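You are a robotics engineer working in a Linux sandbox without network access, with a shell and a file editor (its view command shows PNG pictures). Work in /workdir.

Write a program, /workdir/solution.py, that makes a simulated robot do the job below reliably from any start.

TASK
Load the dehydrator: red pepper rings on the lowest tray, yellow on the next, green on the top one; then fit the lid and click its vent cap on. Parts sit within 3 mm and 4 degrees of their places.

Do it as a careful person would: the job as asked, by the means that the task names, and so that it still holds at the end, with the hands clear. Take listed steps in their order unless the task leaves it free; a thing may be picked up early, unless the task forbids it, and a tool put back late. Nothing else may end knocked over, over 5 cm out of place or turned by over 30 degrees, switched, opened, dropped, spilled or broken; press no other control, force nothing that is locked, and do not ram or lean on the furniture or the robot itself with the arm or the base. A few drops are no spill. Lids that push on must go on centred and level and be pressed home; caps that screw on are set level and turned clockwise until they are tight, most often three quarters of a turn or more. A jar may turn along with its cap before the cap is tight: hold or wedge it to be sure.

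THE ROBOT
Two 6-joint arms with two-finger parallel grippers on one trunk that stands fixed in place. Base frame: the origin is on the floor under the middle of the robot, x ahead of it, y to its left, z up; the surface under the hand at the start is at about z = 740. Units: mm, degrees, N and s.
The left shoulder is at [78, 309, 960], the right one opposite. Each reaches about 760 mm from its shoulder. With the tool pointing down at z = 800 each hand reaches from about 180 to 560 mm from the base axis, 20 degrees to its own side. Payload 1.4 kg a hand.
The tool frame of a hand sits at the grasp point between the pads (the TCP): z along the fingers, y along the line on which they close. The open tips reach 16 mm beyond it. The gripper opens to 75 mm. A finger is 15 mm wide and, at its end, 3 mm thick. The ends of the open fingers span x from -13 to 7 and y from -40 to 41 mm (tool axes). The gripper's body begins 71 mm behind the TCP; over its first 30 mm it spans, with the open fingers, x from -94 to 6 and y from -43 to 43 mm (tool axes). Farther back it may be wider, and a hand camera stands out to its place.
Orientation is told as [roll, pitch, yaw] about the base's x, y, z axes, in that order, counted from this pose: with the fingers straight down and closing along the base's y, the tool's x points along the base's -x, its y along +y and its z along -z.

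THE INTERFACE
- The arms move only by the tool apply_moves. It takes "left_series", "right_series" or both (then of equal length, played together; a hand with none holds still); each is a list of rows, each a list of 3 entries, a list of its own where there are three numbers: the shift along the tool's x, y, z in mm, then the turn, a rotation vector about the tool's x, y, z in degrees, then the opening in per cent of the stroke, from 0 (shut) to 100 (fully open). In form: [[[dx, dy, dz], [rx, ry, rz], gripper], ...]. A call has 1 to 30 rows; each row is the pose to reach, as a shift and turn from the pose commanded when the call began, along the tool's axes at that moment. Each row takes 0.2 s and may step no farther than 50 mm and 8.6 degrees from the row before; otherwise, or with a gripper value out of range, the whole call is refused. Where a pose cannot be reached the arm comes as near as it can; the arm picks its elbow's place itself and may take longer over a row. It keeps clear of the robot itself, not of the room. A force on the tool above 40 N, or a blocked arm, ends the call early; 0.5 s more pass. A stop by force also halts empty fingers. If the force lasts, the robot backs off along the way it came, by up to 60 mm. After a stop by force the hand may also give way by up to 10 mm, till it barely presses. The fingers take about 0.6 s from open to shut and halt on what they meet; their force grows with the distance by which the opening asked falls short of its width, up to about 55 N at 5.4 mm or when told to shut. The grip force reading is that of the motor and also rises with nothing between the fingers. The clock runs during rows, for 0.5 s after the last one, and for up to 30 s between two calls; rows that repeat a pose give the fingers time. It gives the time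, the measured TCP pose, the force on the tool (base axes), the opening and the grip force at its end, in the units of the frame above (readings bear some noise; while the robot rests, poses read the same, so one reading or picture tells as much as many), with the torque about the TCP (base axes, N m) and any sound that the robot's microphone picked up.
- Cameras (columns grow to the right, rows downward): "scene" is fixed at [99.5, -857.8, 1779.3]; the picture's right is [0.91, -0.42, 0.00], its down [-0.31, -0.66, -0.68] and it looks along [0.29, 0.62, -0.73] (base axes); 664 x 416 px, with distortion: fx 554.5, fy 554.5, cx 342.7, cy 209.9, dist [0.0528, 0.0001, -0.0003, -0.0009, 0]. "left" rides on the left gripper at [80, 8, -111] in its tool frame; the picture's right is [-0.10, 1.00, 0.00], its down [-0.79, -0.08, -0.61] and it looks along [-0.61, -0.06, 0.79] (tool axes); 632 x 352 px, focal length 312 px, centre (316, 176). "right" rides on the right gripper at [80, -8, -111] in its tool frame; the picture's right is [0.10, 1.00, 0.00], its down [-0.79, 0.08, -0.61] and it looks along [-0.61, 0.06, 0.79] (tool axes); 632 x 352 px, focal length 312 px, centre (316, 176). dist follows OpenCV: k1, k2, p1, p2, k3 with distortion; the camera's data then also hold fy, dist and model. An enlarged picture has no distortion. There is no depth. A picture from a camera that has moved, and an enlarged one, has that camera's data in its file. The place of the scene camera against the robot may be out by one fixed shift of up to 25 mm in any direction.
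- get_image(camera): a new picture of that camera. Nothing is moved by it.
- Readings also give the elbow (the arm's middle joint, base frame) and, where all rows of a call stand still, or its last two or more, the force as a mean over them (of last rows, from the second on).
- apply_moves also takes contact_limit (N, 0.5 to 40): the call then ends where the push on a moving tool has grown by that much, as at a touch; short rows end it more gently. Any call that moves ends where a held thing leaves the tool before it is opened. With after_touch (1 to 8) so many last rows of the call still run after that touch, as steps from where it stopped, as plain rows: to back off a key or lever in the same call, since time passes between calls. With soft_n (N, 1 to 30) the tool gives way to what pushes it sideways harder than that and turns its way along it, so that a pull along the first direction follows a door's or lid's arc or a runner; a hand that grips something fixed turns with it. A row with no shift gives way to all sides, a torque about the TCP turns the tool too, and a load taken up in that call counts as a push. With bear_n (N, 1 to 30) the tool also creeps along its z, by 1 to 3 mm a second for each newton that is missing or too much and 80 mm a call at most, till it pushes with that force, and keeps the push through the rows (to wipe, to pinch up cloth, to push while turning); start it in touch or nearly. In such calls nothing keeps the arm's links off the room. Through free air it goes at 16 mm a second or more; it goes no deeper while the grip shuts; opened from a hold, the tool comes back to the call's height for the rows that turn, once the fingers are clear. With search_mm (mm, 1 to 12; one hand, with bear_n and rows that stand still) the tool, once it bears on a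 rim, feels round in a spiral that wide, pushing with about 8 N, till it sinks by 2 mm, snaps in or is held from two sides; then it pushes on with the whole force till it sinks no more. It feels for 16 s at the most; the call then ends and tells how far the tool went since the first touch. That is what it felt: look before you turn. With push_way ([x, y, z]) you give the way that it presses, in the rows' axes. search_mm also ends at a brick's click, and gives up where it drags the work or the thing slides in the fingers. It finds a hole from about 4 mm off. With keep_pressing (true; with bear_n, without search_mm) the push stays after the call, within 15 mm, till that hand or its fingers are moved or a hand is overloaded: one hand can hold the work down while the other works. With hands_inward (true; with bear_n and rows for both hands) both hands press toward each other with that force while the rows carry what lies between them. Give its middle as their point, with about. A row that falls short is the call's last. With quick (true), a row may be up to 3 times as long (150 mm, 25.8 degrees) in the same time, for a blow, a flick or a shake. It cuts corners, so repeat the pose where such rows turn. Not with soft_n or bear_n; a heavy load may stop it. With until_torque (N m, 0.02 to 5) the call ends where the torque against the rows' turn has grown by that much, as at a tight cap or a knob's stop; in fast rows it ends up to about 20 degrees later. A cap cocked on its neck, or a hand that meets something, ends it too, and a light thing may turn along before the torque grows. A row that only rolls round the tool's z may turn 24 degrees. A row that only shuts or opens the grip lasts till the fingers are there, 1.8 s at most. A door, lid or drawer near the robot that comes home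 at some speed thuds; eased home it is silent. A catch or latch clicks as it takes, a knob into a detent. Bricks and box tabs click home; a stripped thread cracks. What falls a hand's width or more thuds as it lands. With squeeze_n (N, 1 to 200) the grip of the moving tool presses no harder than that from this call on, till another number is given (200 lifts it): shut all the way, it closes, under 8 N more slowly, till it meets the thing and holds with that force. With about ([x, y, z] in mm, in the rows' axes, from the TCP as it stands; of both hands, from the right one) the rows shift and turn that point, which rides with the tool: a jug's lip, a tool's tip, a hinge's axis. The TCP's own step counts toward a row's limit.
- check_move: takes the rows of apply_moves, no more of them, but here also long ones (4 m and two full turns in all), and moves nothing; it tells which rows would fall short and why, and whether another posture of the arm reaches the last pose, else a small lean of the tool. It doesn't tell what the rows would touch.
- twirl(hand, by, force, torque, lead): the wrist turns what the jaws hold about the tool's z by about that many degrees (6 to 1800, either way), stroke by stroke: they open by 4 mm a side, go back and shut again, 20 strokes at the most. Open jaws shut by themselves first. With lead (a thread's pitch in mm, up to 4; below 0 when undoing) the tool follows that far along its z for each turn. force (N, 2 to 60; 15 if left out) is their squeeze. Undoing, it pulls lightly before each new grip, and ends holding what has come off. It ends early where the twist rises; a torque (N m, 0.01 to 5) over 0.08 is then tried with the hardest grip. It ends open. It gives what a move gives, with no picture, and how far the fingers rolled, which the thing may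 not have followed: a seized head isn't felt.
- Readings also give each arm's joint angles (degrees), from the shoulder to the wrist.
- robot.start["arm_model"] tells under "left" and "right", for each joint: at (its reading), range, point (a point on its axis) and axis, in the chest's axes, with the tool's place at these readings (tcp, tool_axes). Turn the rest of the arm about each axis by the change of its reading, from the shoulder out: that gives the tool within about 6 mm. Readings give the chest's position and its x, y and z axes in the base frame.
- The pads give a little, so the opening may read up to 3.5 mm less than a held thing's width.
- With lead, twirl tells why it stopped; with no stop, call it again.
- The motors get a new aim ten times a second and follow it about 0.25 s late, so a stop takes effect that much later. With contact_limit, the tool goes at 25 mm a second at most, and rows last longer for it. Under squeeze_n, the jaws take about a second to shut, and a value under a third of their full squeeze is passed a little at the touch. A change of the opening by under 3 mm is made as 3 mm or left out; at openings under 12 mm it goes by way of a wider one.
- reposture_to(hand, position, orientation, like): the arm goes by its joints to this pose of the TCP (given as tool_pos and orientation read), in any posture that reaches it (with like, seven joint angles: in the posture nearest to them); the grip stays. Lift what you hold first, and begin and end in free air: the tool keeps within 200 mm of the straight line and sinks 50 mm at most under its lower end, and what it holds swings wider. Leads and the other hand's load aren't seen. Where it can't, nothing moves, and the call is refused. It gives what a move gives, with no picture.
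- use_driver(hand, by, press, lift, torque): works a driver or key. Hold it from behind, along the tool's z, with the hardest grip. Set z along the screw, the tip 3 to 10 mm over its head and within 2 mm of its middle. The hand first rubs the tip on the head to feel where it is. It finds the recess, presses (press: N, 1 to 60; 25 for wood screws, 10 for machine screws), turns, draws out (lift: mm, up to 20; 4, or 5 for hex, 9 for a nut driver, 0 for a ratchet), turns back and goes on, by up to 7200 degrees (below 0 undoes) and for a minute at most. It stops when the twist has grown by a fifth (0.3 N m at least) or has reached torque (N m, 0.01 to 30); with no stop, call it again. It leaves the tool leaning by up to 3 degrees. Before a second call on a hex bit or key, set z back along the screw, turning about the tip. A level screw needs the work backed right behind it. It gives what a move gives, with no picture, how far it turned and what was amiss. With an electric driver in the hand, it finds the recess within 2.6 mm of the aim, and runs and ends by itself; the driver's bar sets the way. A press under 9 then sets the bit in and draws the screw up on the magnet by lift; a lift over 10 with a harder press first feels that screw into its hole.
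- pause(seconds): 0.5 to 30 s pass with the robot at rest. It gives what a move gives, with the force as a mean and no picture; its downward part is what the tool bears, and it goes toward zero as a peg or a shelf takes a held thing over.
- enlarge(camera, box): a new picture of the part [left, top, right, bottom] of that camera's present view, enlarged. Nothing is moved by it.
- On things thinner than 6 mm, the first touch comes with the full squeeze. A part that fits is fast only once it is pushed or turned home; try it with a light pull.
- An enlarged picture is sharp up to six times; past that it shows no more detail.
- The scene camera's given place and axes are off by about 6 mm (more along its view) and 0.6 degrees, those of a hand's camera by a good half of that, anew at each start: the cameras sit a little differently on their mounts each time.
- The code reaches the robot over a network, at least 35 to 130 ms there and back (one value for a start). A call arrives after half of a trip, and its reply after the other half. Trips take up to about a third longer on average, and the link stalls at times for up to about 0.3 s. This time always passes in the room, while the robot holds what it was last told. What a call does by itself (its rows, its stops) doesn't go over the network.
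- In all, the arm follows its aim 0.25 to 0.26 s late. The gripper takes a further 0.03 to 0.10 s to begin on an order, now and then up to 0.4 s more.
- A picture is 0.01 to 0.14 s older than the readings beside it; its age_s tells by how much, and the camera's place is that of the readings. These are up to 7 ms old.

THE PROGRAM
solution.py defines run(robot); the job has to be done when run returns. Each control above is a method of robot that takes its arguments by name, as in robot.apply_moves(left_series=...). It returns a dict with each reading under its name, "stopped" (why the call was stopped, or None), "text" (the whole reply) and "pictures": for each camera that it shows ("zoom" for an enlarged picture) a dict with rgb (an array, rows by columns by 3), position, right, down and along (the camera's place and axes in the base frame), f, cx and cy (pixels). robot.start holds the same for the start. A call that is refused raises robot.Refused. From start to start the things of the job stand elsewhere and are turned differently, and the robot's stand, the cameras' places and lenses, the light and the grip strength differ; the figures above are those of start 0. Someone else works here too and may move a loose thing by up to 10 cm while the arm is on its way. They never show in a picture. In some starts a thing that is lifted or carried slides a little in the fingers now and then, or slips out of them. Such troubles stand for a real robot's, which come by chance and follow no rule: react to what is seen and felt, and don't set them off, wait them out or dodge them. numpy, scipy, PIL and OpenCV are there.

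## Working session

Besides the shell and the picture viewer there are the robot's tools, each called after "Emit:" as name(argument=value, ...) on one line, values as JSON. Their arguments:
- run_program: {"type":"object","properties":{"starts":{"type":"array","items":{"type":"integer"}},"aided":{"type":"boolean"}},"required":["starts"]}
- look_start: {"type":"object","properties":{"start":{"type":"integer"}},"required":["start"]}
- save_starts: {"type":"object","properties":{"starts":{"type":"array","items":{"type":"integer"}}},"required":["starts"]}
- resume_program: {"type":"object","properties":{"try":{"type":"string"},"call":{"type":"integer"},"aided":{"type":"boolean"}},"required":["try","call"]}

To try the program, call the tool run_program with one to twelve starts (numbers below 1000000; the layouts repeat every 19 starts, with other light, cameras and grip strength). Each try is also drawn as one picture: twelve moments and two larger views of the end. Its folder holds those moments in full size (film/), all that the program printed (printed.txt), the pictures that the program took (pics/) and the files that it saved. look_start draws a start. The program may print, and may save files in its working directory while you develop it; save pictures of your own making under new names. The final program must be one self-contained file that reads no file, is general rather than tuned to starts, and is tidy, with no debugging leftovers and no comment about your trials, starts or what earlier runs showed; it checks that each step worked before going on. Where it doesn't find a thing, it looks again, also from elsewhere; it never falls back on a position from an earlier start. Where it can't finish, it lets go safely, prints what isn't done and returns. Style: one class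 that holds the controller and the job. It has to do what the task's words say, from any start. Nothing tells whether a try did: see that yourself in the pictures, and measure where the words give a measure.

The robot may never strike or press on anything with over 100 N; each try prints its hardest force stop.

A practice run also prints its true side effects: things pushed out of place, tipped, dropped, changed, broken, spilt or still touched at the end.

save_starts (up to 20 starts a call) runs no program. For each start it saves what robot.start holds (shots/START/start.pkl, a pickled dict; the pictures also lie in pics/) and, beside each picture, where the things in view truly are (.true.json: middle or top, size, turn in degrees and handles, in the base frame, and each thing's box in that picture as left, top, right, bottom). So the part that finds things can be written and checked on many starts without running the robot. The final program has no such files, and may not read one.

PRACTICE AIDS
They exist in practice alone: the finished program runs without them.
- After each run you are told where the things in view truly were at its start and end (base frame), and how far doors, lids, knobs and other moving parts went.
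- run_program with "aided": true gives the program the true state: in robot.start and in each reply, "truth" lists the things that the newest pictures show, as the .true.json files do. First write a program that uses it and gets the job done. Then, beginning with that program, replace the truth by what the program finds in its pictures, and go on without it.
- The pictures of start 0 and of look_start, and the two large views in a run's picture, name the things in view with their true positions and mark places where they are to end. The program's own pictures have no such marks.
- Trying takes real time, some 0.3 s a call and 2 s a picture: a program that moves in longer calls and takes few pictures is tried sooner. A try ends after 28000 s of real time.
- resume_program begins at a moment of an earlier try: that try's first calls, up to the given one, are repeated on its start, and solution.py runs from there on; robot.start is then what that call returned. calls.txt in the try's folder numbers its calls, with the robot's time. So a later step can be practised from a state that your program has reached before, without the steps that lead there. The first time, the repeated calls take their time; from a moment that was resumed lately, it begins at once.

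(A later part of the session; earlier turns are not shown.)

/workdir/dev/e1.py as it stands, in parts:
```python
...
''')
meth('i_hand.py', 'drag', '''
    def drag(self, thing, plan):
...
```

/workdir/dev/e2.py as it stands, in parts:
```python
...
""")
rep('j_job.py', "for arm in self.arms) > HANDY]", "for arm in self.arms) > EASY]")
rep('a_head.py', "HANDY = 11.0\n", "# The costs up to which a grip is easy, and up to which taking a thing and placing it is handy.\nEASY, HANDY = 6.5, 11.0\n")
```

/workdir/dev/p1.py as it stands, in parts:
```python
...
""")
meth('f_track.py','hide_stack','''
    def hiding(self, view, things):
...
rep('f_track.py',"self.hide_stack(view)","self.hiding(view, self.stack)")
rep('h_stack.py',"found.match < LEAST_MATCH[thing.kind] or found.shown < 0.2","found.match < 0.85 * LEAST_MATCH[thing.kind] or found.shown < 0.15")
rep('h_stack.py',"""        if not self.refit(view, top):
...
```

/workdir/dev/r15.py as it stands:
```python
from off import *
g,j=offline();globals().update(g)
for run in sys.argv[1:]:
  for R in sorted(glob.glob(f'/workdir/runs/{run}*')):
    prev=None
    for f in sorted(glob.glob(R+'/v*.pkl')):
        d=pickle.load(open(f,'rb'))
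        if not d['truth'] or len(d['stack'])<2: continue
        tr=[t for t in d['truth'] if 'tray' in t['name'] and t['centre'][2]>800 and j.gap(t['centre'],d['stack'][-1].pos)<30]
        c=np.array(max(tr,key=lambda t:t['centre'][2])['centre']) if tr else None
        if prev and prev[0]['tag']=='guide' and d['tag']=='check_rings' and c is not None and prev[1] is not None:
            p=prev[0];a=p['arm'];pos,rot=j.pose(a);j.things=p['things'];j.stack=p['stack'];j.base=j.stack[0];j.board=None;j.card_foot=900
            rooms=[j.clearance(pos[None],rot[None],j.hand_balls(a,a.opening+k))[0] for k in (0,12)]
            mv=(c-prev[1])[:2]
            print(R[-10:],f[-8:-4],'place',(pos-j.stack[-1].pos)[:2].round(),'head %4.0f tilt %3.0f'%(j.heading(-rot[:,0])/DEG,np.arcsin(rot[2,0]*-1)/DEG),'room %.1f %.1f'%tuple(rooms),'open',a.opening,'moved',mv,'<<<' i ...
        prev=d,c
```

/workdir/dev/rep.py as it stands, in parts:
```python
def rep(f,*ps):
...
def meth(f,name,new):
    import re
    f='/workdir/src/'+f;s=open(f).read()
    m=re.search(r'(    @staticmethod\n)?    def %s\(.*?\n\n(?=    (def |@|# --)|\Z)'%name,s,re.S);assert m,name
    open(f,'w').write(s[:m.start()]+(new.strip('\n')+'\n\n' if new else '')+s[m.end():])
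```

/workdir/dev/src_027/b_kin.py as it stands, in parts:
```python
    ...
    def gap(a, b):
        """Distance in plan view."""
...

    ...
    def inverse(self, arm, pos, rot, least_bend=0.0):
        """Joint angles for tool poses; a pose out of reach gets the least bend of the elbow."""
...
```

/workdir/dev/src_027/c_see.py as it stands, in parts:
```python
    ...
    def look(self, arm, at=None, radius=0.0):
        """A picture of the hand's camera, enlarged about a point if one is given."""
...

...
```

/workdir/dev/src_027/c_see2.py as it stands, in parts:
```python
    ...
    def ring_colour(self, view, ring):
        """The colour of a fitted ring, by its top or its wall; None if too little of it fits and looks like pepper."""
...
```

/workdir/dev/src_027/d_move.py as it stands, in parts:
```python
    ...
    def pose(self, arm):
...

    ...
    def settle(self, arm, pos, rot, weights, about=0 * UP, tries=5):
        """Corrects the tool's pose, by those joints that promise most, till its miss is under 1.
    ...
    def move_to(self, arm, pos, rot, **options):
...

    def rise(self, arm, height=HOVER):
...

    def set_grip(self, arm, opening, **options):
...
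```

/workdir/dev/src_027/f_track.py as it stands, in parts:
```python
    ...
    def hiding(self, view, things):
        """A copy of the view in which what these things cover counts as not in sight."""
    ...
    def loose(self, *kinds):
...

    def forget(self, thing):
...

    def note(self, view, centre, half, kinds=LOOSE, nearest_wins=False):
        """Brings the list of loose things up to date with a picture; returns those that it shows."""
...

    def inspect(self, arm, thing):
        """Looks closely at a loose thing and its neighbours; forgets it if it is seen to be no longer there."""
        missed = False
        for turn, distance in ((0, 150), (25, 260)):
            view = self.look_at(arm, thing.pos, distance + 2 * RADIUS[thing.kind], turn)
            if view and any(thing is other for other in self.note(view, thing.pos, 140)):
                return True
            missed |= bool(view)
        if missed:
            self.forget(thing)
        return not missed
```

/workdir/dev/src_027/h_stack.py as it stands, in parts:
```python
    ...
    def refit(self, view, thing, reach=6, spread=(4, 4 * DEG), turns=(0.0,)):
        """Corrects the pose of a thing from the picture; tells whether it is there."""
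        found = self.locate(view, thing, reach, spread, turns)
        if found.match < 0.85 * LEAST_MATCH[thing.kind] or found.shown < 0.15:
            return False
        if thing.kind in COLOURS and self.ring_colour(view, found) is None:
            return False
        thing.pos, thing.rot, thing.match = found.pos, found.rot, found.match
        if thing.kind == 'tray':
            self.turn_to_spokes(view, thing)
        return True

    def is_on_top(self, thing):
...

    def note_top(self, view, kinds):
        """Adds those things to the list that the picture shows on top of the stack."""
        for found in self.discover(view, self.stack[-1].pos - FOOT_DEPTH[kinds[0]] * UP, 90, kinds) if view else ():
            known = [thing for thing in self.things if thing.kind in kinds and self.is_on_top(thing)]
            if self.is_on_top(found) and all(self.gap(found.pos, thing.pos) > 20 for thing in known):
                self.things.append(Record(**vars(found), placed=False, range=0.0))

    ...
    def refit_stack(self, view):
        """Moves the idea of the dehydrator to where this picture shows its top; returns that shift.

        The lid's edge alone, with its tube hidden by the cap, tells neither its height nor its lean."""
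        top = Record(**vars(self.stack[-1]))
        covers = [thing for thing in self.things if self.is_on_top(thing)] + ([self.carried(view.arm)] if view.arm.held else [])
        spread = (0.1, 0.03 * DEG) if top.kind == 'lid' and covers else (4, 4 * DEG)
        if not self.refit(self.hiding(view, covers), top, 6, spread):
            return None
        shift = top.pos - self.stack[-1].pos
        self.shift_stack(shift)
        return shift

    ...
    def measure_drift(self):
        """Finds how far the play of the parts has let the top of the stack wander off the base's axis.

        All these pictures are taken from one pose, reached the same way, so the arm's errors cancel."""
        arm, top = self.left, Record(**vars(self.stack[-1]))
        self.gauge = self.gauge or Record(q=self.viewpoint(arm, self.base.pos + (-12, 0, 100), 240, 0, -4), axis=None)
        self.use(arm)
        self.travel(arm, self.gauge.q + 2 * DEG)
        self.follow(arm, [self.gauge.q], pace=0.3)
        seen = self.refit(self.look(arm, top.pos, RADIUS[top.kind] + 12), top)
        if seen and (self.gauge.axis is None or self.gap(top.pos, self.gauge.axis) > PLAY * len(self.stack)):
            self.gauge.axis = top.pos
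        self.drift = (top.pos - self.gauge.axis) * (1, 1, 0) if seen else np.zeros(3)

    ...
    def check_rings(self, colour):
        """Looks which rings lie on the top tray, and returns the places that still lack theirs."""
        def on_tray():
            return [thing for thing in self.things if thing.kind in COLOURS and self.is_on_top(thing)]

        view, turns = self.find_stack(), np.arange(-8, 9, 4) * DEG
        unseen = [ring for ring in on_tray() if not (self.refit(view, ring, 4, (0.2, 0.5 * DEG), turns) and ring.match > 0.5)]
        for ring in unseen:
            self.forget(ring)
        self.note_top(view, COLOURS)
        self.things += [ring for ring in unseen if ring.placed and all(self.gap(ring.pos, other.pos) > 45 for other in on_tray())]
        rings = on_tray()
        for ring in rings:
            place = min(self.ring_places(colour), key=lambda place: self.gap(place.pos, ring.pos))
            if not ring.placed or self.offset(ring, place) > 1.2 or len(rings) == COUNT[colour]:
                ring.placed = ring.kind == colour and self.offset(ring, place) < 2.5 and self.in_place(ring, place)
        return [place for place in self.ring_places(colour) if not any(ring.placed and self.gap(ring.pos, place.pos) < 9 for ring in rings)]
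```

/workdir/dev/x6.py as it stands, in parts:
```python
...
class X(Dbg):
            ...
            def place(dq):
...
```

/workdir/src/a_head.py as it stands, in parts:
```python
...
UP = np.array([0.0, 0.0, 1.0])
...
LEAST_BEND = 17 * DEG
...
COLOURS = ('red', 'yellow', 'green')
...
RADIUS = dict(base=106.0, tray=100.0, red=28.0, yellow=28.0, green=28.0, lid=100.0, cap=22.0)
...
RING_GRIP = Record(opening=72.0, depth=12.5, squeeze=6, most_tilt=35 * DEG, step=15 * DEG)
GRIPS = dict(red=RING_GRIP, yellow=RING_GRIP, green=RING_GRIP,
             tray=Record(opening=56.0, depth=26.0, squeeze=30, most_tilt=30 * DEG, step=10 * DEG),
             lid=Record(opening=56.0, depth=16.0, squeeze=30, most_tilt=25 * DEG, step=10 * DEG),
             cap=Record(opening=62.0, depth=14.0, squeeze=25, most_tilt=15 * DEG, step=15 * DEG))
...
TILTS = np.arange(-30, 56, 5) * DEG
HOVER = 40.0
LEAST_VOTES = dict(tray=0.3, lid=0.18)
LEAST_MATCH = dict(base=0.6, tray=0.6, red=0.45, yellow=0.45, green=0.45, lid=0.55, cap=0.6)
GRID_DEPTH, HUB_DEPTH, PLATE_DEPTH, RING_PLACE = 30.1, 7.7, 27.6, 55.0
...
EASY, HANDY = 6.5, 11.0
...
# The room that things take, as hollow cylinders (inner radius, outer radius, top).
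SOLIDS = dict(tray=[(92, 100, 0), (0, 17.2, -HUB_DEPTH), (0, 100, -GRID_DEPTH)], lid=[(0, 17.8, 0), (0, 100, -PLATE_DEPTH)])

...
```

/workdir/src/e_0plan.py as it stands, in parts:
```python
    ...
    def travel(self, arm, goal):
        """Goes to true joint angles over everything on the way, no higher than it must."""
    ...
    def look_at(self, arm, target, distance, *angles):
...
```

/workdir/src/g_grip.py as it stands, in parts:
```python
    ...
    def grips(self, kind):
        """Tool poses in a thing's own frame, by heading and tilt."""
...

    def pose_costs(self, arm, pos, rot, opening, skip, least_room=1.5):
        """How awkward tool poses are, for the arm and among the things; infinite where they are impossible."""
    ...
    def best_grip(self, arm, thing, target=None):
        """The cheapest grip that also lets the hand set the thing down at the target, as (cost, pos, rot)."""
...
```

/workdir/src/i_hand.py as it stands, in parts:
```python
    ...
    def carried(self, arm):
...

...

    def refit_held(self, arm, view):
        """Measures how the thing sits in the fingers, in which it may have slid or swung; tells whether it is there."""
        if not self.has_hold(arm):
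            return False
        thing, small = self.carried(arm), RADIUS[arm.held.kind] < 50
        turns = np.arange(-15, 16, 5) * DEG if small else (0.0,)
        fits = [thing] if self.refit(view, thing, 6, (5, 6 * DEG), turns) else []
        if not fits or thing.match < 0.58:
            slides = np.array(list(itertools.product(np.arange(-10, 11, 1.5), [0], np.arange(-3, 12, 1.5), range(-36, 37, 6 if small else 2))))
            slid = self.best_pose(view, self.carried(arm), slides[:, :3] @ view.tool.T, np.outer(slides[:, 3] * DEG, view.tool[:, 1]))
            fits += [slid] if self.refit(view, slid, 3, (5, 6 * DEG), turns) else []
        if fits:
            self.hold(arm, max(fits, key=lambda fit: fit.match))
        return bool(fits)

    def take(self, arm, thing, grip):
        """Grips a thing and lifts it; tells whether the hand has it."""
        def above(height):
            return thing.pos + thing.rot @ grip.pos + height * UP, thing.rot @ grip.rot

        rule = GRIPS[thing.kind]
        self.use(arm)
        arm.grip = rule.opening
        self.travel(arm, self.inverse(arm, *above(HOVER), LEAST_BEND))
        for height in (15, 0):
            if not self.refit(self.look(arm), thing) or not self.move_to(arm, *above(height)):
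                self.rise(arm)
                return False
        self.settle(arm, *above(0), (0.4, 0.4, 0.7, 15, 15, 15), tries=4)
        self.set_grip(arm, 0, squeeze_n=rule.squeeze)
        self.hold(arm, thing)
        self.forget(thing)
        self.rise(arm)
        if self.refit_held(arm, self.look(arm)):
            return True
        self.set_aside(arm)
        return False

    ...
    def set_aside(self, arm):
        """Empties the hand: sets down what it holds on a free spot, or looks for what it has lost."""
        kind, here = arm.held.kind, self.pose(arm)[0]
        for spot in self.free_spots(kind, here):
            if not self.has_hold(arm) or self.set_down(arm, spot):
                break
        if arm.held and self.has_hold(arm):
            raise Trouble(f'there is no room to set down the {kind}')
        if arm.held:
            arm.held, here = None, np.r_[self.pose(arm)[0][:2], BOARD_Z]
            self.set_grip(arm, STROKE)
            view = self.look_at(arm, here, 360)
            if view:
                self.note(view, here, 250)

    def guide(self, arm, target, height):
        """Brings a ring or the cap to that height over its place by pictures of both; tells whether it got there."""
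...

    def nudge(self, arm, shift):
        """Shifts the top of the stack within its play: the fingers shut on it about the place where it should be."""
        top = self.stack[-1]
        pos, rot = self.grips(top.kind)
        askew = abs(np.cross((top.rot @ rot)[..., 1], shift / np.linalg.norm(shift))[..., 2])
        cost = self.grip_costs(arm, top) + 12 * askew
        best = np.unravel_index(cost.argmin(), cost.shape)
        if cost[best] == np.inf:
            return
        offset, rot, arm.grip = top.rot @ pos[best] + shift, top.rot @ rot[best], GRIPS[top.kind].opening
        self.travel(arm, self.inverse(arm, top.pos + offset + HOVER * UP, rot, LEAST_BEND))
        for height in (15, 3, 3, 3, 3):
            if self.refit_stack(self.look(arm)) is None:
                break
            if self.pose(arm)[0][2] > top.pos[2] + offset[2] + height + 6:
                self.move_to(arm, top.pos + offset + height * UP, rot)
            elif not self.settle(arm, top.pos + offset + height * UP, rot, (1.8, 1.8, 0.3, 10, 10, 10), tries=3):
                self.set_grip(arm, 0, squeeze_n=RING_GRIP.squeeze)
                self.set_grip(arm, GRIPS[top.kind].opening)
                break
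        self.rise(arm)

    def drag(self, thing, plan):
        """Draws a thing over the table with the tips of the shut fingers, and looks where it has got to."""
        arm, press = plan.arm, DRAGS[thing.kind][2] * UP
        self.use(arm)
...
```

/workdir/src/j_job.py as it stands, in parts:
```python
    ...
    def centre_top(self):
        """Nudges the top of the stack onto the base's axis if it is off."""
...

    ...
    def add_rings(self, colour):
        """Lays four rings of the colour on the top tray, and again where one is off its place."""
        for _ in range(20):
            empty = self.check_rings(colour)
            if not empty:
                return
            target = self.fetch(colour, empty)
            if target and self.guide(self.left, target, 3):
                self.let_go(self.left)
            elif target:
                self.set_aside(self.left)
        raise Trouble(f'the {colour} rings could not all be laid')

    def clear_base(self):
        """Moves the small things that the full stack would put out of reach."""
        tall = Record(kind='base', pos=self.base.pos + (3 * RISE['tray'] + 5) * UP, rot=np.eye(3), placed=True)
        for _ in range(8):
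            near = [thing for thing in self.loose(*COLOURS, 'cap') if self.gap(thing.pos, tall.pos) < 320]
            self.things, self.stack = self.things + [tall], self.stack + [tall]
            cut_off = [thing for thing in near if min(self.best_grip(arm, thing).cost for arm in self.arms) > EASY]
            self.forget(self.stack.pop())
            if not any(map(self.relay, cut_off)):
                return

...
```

```bash
cd /workdir/dev; sed -i 's/pos,rot=j.pose(a);/pos,rot=j.pose(a);j.left=a;/' r15.py; python3 r15.py 027 025_start1 025_start2 > o1.txt; wc -l o1.txt; grep -v 'moved \[0. 0.\]' o1.txt; echo; grep 'moved \[0. 0.\]' o1.txt | awk 'NR%3==0' | cut -c12-100
```

```text
94 o1.txt
027_start0 v088 place [-38.  38.] head    2 tilt  -5 room 4.3 2.7 open 49.6 moved [ 0. -1.] 
027_start0 v148 place [ 39. -37.] head   90 tilt   1 room 2.6 2.2 open 49.4 moved [-2.  1.] <<<
027_start3 v081 place [-37.  40.] head    0 tilt  -4 room 4.3 2.5 open 49.6 moved [ 0. -1.] 
027_start5 v071 place [-37.  41.] head   -1 tilt  -4 room 3.3 2.2 open 49.7 moved [ 1. -1.] 
027_start5 v275 place [ 39. -37.] head  107 tilt -24 room 4.4 4.9 open 51.8 moved [3. 1.] <<<
027_start6 v096 place [-40.  39.] head    1 tilt   0 room 1.1 1.0 open 49.8 moved [ 0. -1.] 
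027_start6 v112 place [-37. -39.] head   -1 tilt  -4 room 4.0 2.3 open 49.6 moved [0. 1.] 
027_start6 v199 place [-37. -40.] head   -1 tilt  -4 room 3.8 1.6 open 49.4 moved [0. 2.] <<<
027_start8 v061 place [-39. -37.] head   -0 tilt  -0 room 3.2 3.1 open 49.8 moved [0. 2.] <<<
027_start8 v118 place [-36.  41.] head   -2 tilt  -4 room 3.8 2.5 open 50.5 moved [ 1. -2.] <<<
027_start8 v329 place [ 39. -40.] head   87 tilt  -6 room 4.9 2.6 open 49.4 moved [-3.  0.] <<<
025_start1 v097 place [-39.  39.] head    0 tilt -11 room 4.2 2.6 open 50.2 moved [ 0. -1.] 

v192 place [-39.  38.] head    0 tilt   0 room 5.3 2.9 open 49.4 moved [0. 0.] 
v067 place [-38. -39.] head   -2 tilt  -4 room 4.7 3.0 open 49.5 moved [0. 0.] 
v147 place [-38. -39.] head   -1 tilt   1 room 4.9 2.9 open 50.3 moved [0. 0.] 
v209 place [38. 39.] head   45 tilt   5 room 5.7 5.7 open 54.2 moved [0. 0.] 
v120 place [ 35. -39.] head   -3 tilt  25 room 3.3 2.1 open 49.4 moved [0. 0.] 
v199 place [40. 36.] head -106 tilt  -4 room 5.1 5.1 open 51.8 moved [0. 0.] 
v294 place [-40. -38.] head   -3 tilt   0 room 5.3 1.9 open 49.7 moved [0. 0.] 
v183 place [-39.  37.] head   -1 tilt   0 room 5.3 4.2 open 49.6 moved [0. 0.] 
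v246 place [ 33. -40.] head    1 tilt  30 room 6.2 2.9 open 49.6 moved [0. 0.] 
v328 place [-39. -40.] head    2 tilt   1 room 4.2 1.2 open 50.0 moved [0. 0.] 
v105 place [39. 36.] head -106 tilt -10 room 3.1 3.0 open 51.7 moved [0. 0.] 
v167 place [-39. -41.] head   46 tilt  10 room 7.5 7.5 open 54.3 moved [0. 0.] 
v212 place [ 32. -39.] head    0 tilt  25 room 6.9 3.6 open 49.5 moved [0. 0.] 
v285 place [36. 40.] head    1 tilt  25 room 4.9 1.2 open 49.1 moved [0. 0.] 
v097 place [33. 39.] head   -3 tilt  34 room 3.3 3.3 open 49.8 moved [0. 0.] 
v193 place [ 33. -38.] head  -16 tilt  31 room 7.1 6.2 open 51.7 moved [0. 0.] 
v290 place [-41. -39.] head   43 tilt  12 room 6.8 6.7 open 53.6 moved [0. 0.] 
v066 place [-40. -39.] head    1 tilt  -2 room 4.3 3.1 open 49.8 moved [0. 0.] 
v130 place [39. 43.] head  -91 tilt  -2 room 5.0 1.5 open 49.6 moved [0. 0.] 
v194 place [-39.  39.] head   -0 tilt  -1 room 6.3 3.5 open 49.3 moved [0. 0.] 
v270 place [-40. -39.] head    1 tilt  -1 room 7.5 2.9 open 49.8 moved [0. 0.] 
v315 place [ 34. -38.] head   -1 tilt  24 room 7.0 3.0 open 49.4 moved [0. 0.] 
v073 place [-37. -41.] head    3 tilt  -8 room 6.4 3.2 open 49.8 moved [0. 0.] 
v121 place [-34. -40.] head   18 tilt -13 room 5.9 5.8 open 52.1 moved [0. 0.] 
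v186 place [-35. -40.] head   18 tilt -14 room 6.5 6.7 open 51.9 moved [0. 0.] 
v270 place [-41.  37.] head  -12 tilt  -1 room 6.3 5.5 open 52.1 moved [0. 0.] 
v318 place [38. 43.] head   51 tilt  30 room 5.2 5.1 open 54.7 moved [0. 0.] 
```

```bash
cd /workdir/dev; cat > e3.py <<'E'
from rep import *
rep('a_head.py', "(0, 17.2, -HUB_DEPTH)", "(0, 21, -HUB_DEPTH)",
"HOVER = 40.0\n", "HOVER, NUDGE_DEPTH = 40.0, 14.0\n")
rep('h_stack.py', "found.shown < 0.15:", "found.shown < 0.1:",
"if thing.kind in COLOURS and self.ring_colour(view, found) is None:", "if thing.kind in COLOURS and found.match < 0.65 and self.ring_colour(view, found) is None:",
"""            known = [thing for thing in self.things if thing.kind in kinds and self.is_on_top(thing)]
            if self.is_on_top(found) and all(self.gap(found.pos, thing.pos) > 20 for thing in known):
""", """            if self.is_on_top(found) and self.has_room(found):
""",
'''    def note_top(self''', '''    def on_top(self):
        return list(filter(self.is_on_top, self.things))

    def has_room(self, found):
        """Whether a thing can be where it seems to be: not in a known one, nor, if it is a ring, in the tray's hub."""
        top = self.stack[-1]
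        if found.kind in COLOURS and top.kind == 'tray' and found.pos[2] < top.pos[2] - 8:
            return self.gap(found.pos, top.pos) > 38 and all(self.gap(found.pos, thing.pos) > 45 for thing in self.on_top())
        return all(self.gap(found.pos, thing.pos) > 20 for thing in self.on_top() if RADIUS[thing.kind] == RADIUS[found.kind])

    def note_top(self''',
"covers = [thing for thing in self.things if self.is_on_top(thing)] + (", "covers = self.on_top() + (",
"seen = self.refit(self.look(arm, top.pos, RADIUS[top.kind] + 12), top)", "seen = self.refit(self.hiding(self.look(arm, top.pos, RADIUS[top.kind] + 12), self.on_top()), top)",
"""        def on_tray():
            return [thing for thing in self.things if thing.kind in COLOURS and self.is_on_top(thing)]
""", """        def on_tray():
            return [thing for thing in self.on_top() if thing.kind in COLOURS]
""",
"""        self.things += [ring for ring in unseen if ring.placed and all(self.gap(ring.pos, other.pos) > 45 for other in on_tray())]
""", """        self.things += [ring for ring in unseen if ring.placed and self.has_room(ring)]
""")
meth('f_track.py', 'inspect', '''
    def inspect(self, arm, thing):
        """Looks closely at a loose thing and its neighbours; forgets it if it is seen to be no longer there."""
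        missed = False
        for turn, distance in ((0, 150), (25, 260)):
            view = self.look_at(arm, thing.pos, distance + 2 * RADIUS[thing.kind], turn)
            if view and (self.refit(view, thing) if self.is_on_top(thing) else
                         any(thing is other for other in self.note(view, thing.pos, 140))):
                return True
            missed |= bool(view)
        if missed:
            self.forget(thing)
        return not missed
''')
rep('i_hand.py', '''    def refit_held(self''', '''    @staticmethod
    def is_edge_on(view, thing):
        """Whether the camera is too low to tell the thing's place."""
        return (view.pos - thing.pos) @ thing.rot[:, 2] < 18

    def refit_held(self''',
"""        thing, small = self.carried(arm), RADIUS[arm.held.kind] < 50
""", """        thing, small = self.carried(arm), RADIUS[arm.held.kind] < 50
        if self.is_edge_on(view, thing):
            return True
""",
"""            if not self.refit(self.look(arm), thing) or not self.move_to(arm, *above(height)):
""", """            view = self.look(arm)
            if not (self.is_edge_on(view, thing) or self.refit(view, thing)) or not self.move_to(arm, *above(height)):
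""",
"""            if view:
                self.note(view, here, 250)
""", """            if view:
                self.note(view, here, 250)
                self.note_top(view, COLOURS if kind in COLOURS else [kind])
""")
meth('i_hand.py', 'nudge', '''
    def nudge(self, arm, shift):
        """Shifts the top of the stack within its play: the fingers shut on it about the place where it should be."""
        top = self.stack[-1]
        offsets, rots = self.grips(top.kind)
        offsets, rots = offsets @ top.rot.T + shift + (GRIPS[top.kind].depth - NUDGE_DEPTH) * UP, top.rot @ rots
        askew = abs(np.cross(rots[..., 1], shift / np.linalg.norm(shift))[..., 2])
        cost = self.pose_costs(arm, top.pos + offsets, rots, GRIPS[top.kind].opening, []) + 12 * askew
        best = np.unravel_index(cost.argmin(), cost.shape)
        if cost[best] == np.inf:
            return
        offset, rot, arm.grip = offsets[best], rots[best], GRIPS[top.kind].opening
        self.travel(arm, self.inverse(arm, top.pos + offset + HOVER * UP, rot, LEAST_BEND))
        for height in (12, 0, 0, 0, 0):
            if self.refit_stack(self.look(arm)) is None:
                break
            goal = top.pos + offset + height * UP
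            if self.pose(arm)[0][2] > goal[2] + 6:
                self.move_to(arm, goal, rot)
            elif not self.settle(arm, goal, rot, (1.8, 1.8, 0.45, 10, 10, 10), tries=3) and not height:
                self.set_grip(arm, 0, squeeze_n=RING_GRIP.squeeze)
                self.set_grip(arm, GRIPS[top.kind].opening)
                break
        self.rise(arm)
''')
rep('j_job.py', """            if not empty:
                return
""", """            if not empty:
                return self.centre_top()
""",
'''"""Moves the small things that the full stack would put out of reach."""''', '''"""Moves the rings that have strayed onto the stack, and the small things that the full stack would put out of reach."""''',
"""            self.things, self.stack = self.things + [tall], self.stack + [tall]
            cut_off = [thing for thing in near if min(self.best_grip(arm, thing).cost for arm in self.arms) > EASY]
""", """            strays, beside = [thing for thing in self.loose(*COLOURS) if self.is_on_top(thing)], [thing for thing in near if self.gap(thing.pos, tall.pos) > 100]
            self.things, self.stack = self.things + [tall], self.stack + [tall]
            cut_off = [thing for thing in beside if min(self.best_grip(arm, thing).cost for arm in self.arms) > EASY]
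""", "if not any(map(self.relay, cut_off)):", "if not any(map(self.relay, strays + cut_off)):",
"""            near = [thing for thing in self.loose(*COLOURS, 'cap') if self.gap(thing.pos, tall.pos) < 320]
            strays, beside = [thing for thing in self.loose(*COLOURS) if self.is_on_top(thing)], [thing for thing in near if self.gap(thing.pos, tall.pos) > 100]
""", """            strays = list(filter(self.is_on_top, self.loose(*COLOURS)))
            beside = [thing for thing in self.loose(*COLOURS, 'cap') if 100 < self.gap(thing.pos, tall.pos) < 320]
""")
E
python3 e3.py; cd ..; ./mk.sh full;  cd dev; export OMP_NUM_THREADS=1; python3 r6.py 0 3 5 6 7 8 & python3 r6.py 9 10 11 12 13 15; wait
```

```text
built
9 [474.02 200.9 ] |  relay:l(653,-199) R4/b32/t30 6s
0 [501.21 174.14] relay:g(672,67) L14/b25/t50  DRAG:y(670,173) L15/b23/t20/r107 ->(-20,118)  |  relay:l(740,-217) R10/b21/t50 9s
10 [460.67 211.89] relay:g(643,76) L9/b35/t40  |  relay:l(656,-112) R5/b34/t35 7s
3 [480.   312.94] |  relay:l(650,-18) R7/b40/t45 6s
11 [452.66 224.63] |  relay:l(732,-125) R11/b27/t55 7s
5 [475.88 227.62] relay:g(648,136) L9/b32/t40  |  relay:l(652,-101) R4/b38/t35 7s
12 [460.04 261.51] |  relay:l(684,-79) R9/b34/t50 6s
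6 [519.09 360.59] DRAG:g(679,344) L20/b26/t20/r-107 ->(-13,-78)  relay:g(665,265) L9/b22/t30  |  relay:t(421,846) L8/b37/t45  relay:t(636,631) L8/b30/t45  relay:l(704,12) L14/b23/t55 7s
13 [419.76 276.56] |  relay:t(625,651) L8/b30/t45  !!!g(671,418) inf  relay:l(684,-141) R6/b31/t40 7s
7 [513.5  266.55] |  relay:l(617,-74) R4/b32/t30 6s
15 [420.27 329.57] |  relay:t(582,679) L7/b30/t40  relay:l(635,-24) R6/b38/t40 6s
8 [507.54 285.85] |  relay:t(662,666) L14/b23/t55  relay:g(693,151) L10/b30/t45  relay:l(701,-90) R9/b32/t50 7s
```

```bash
cat > /workdir/dev/lg.sh <<'E'
#!/bin/bash
# brief log of unusual events: lg.sh RUN [max lines]
for d in /workdir/runs/$1*; do echo "=== $(basename $d) $(grep END $d/log.txt) $(head -c 200 $d/printed.txt)"
grep -E '^[<>]|!!|FAIL|force' $d/log.txt | grep -vE '^>(in_place|check_rings|guide|inspect|take|set_down|seat|rehearse|check_part|measure_drift|add_|clear_base|survey|click_on|nudge|relay)|^<check|^<drift|heard: snap' | cut -c1-150 | head -${2:-14}; done
E
chmod +x /workdir/dev/lg.sh
```

```text
(no output)
```

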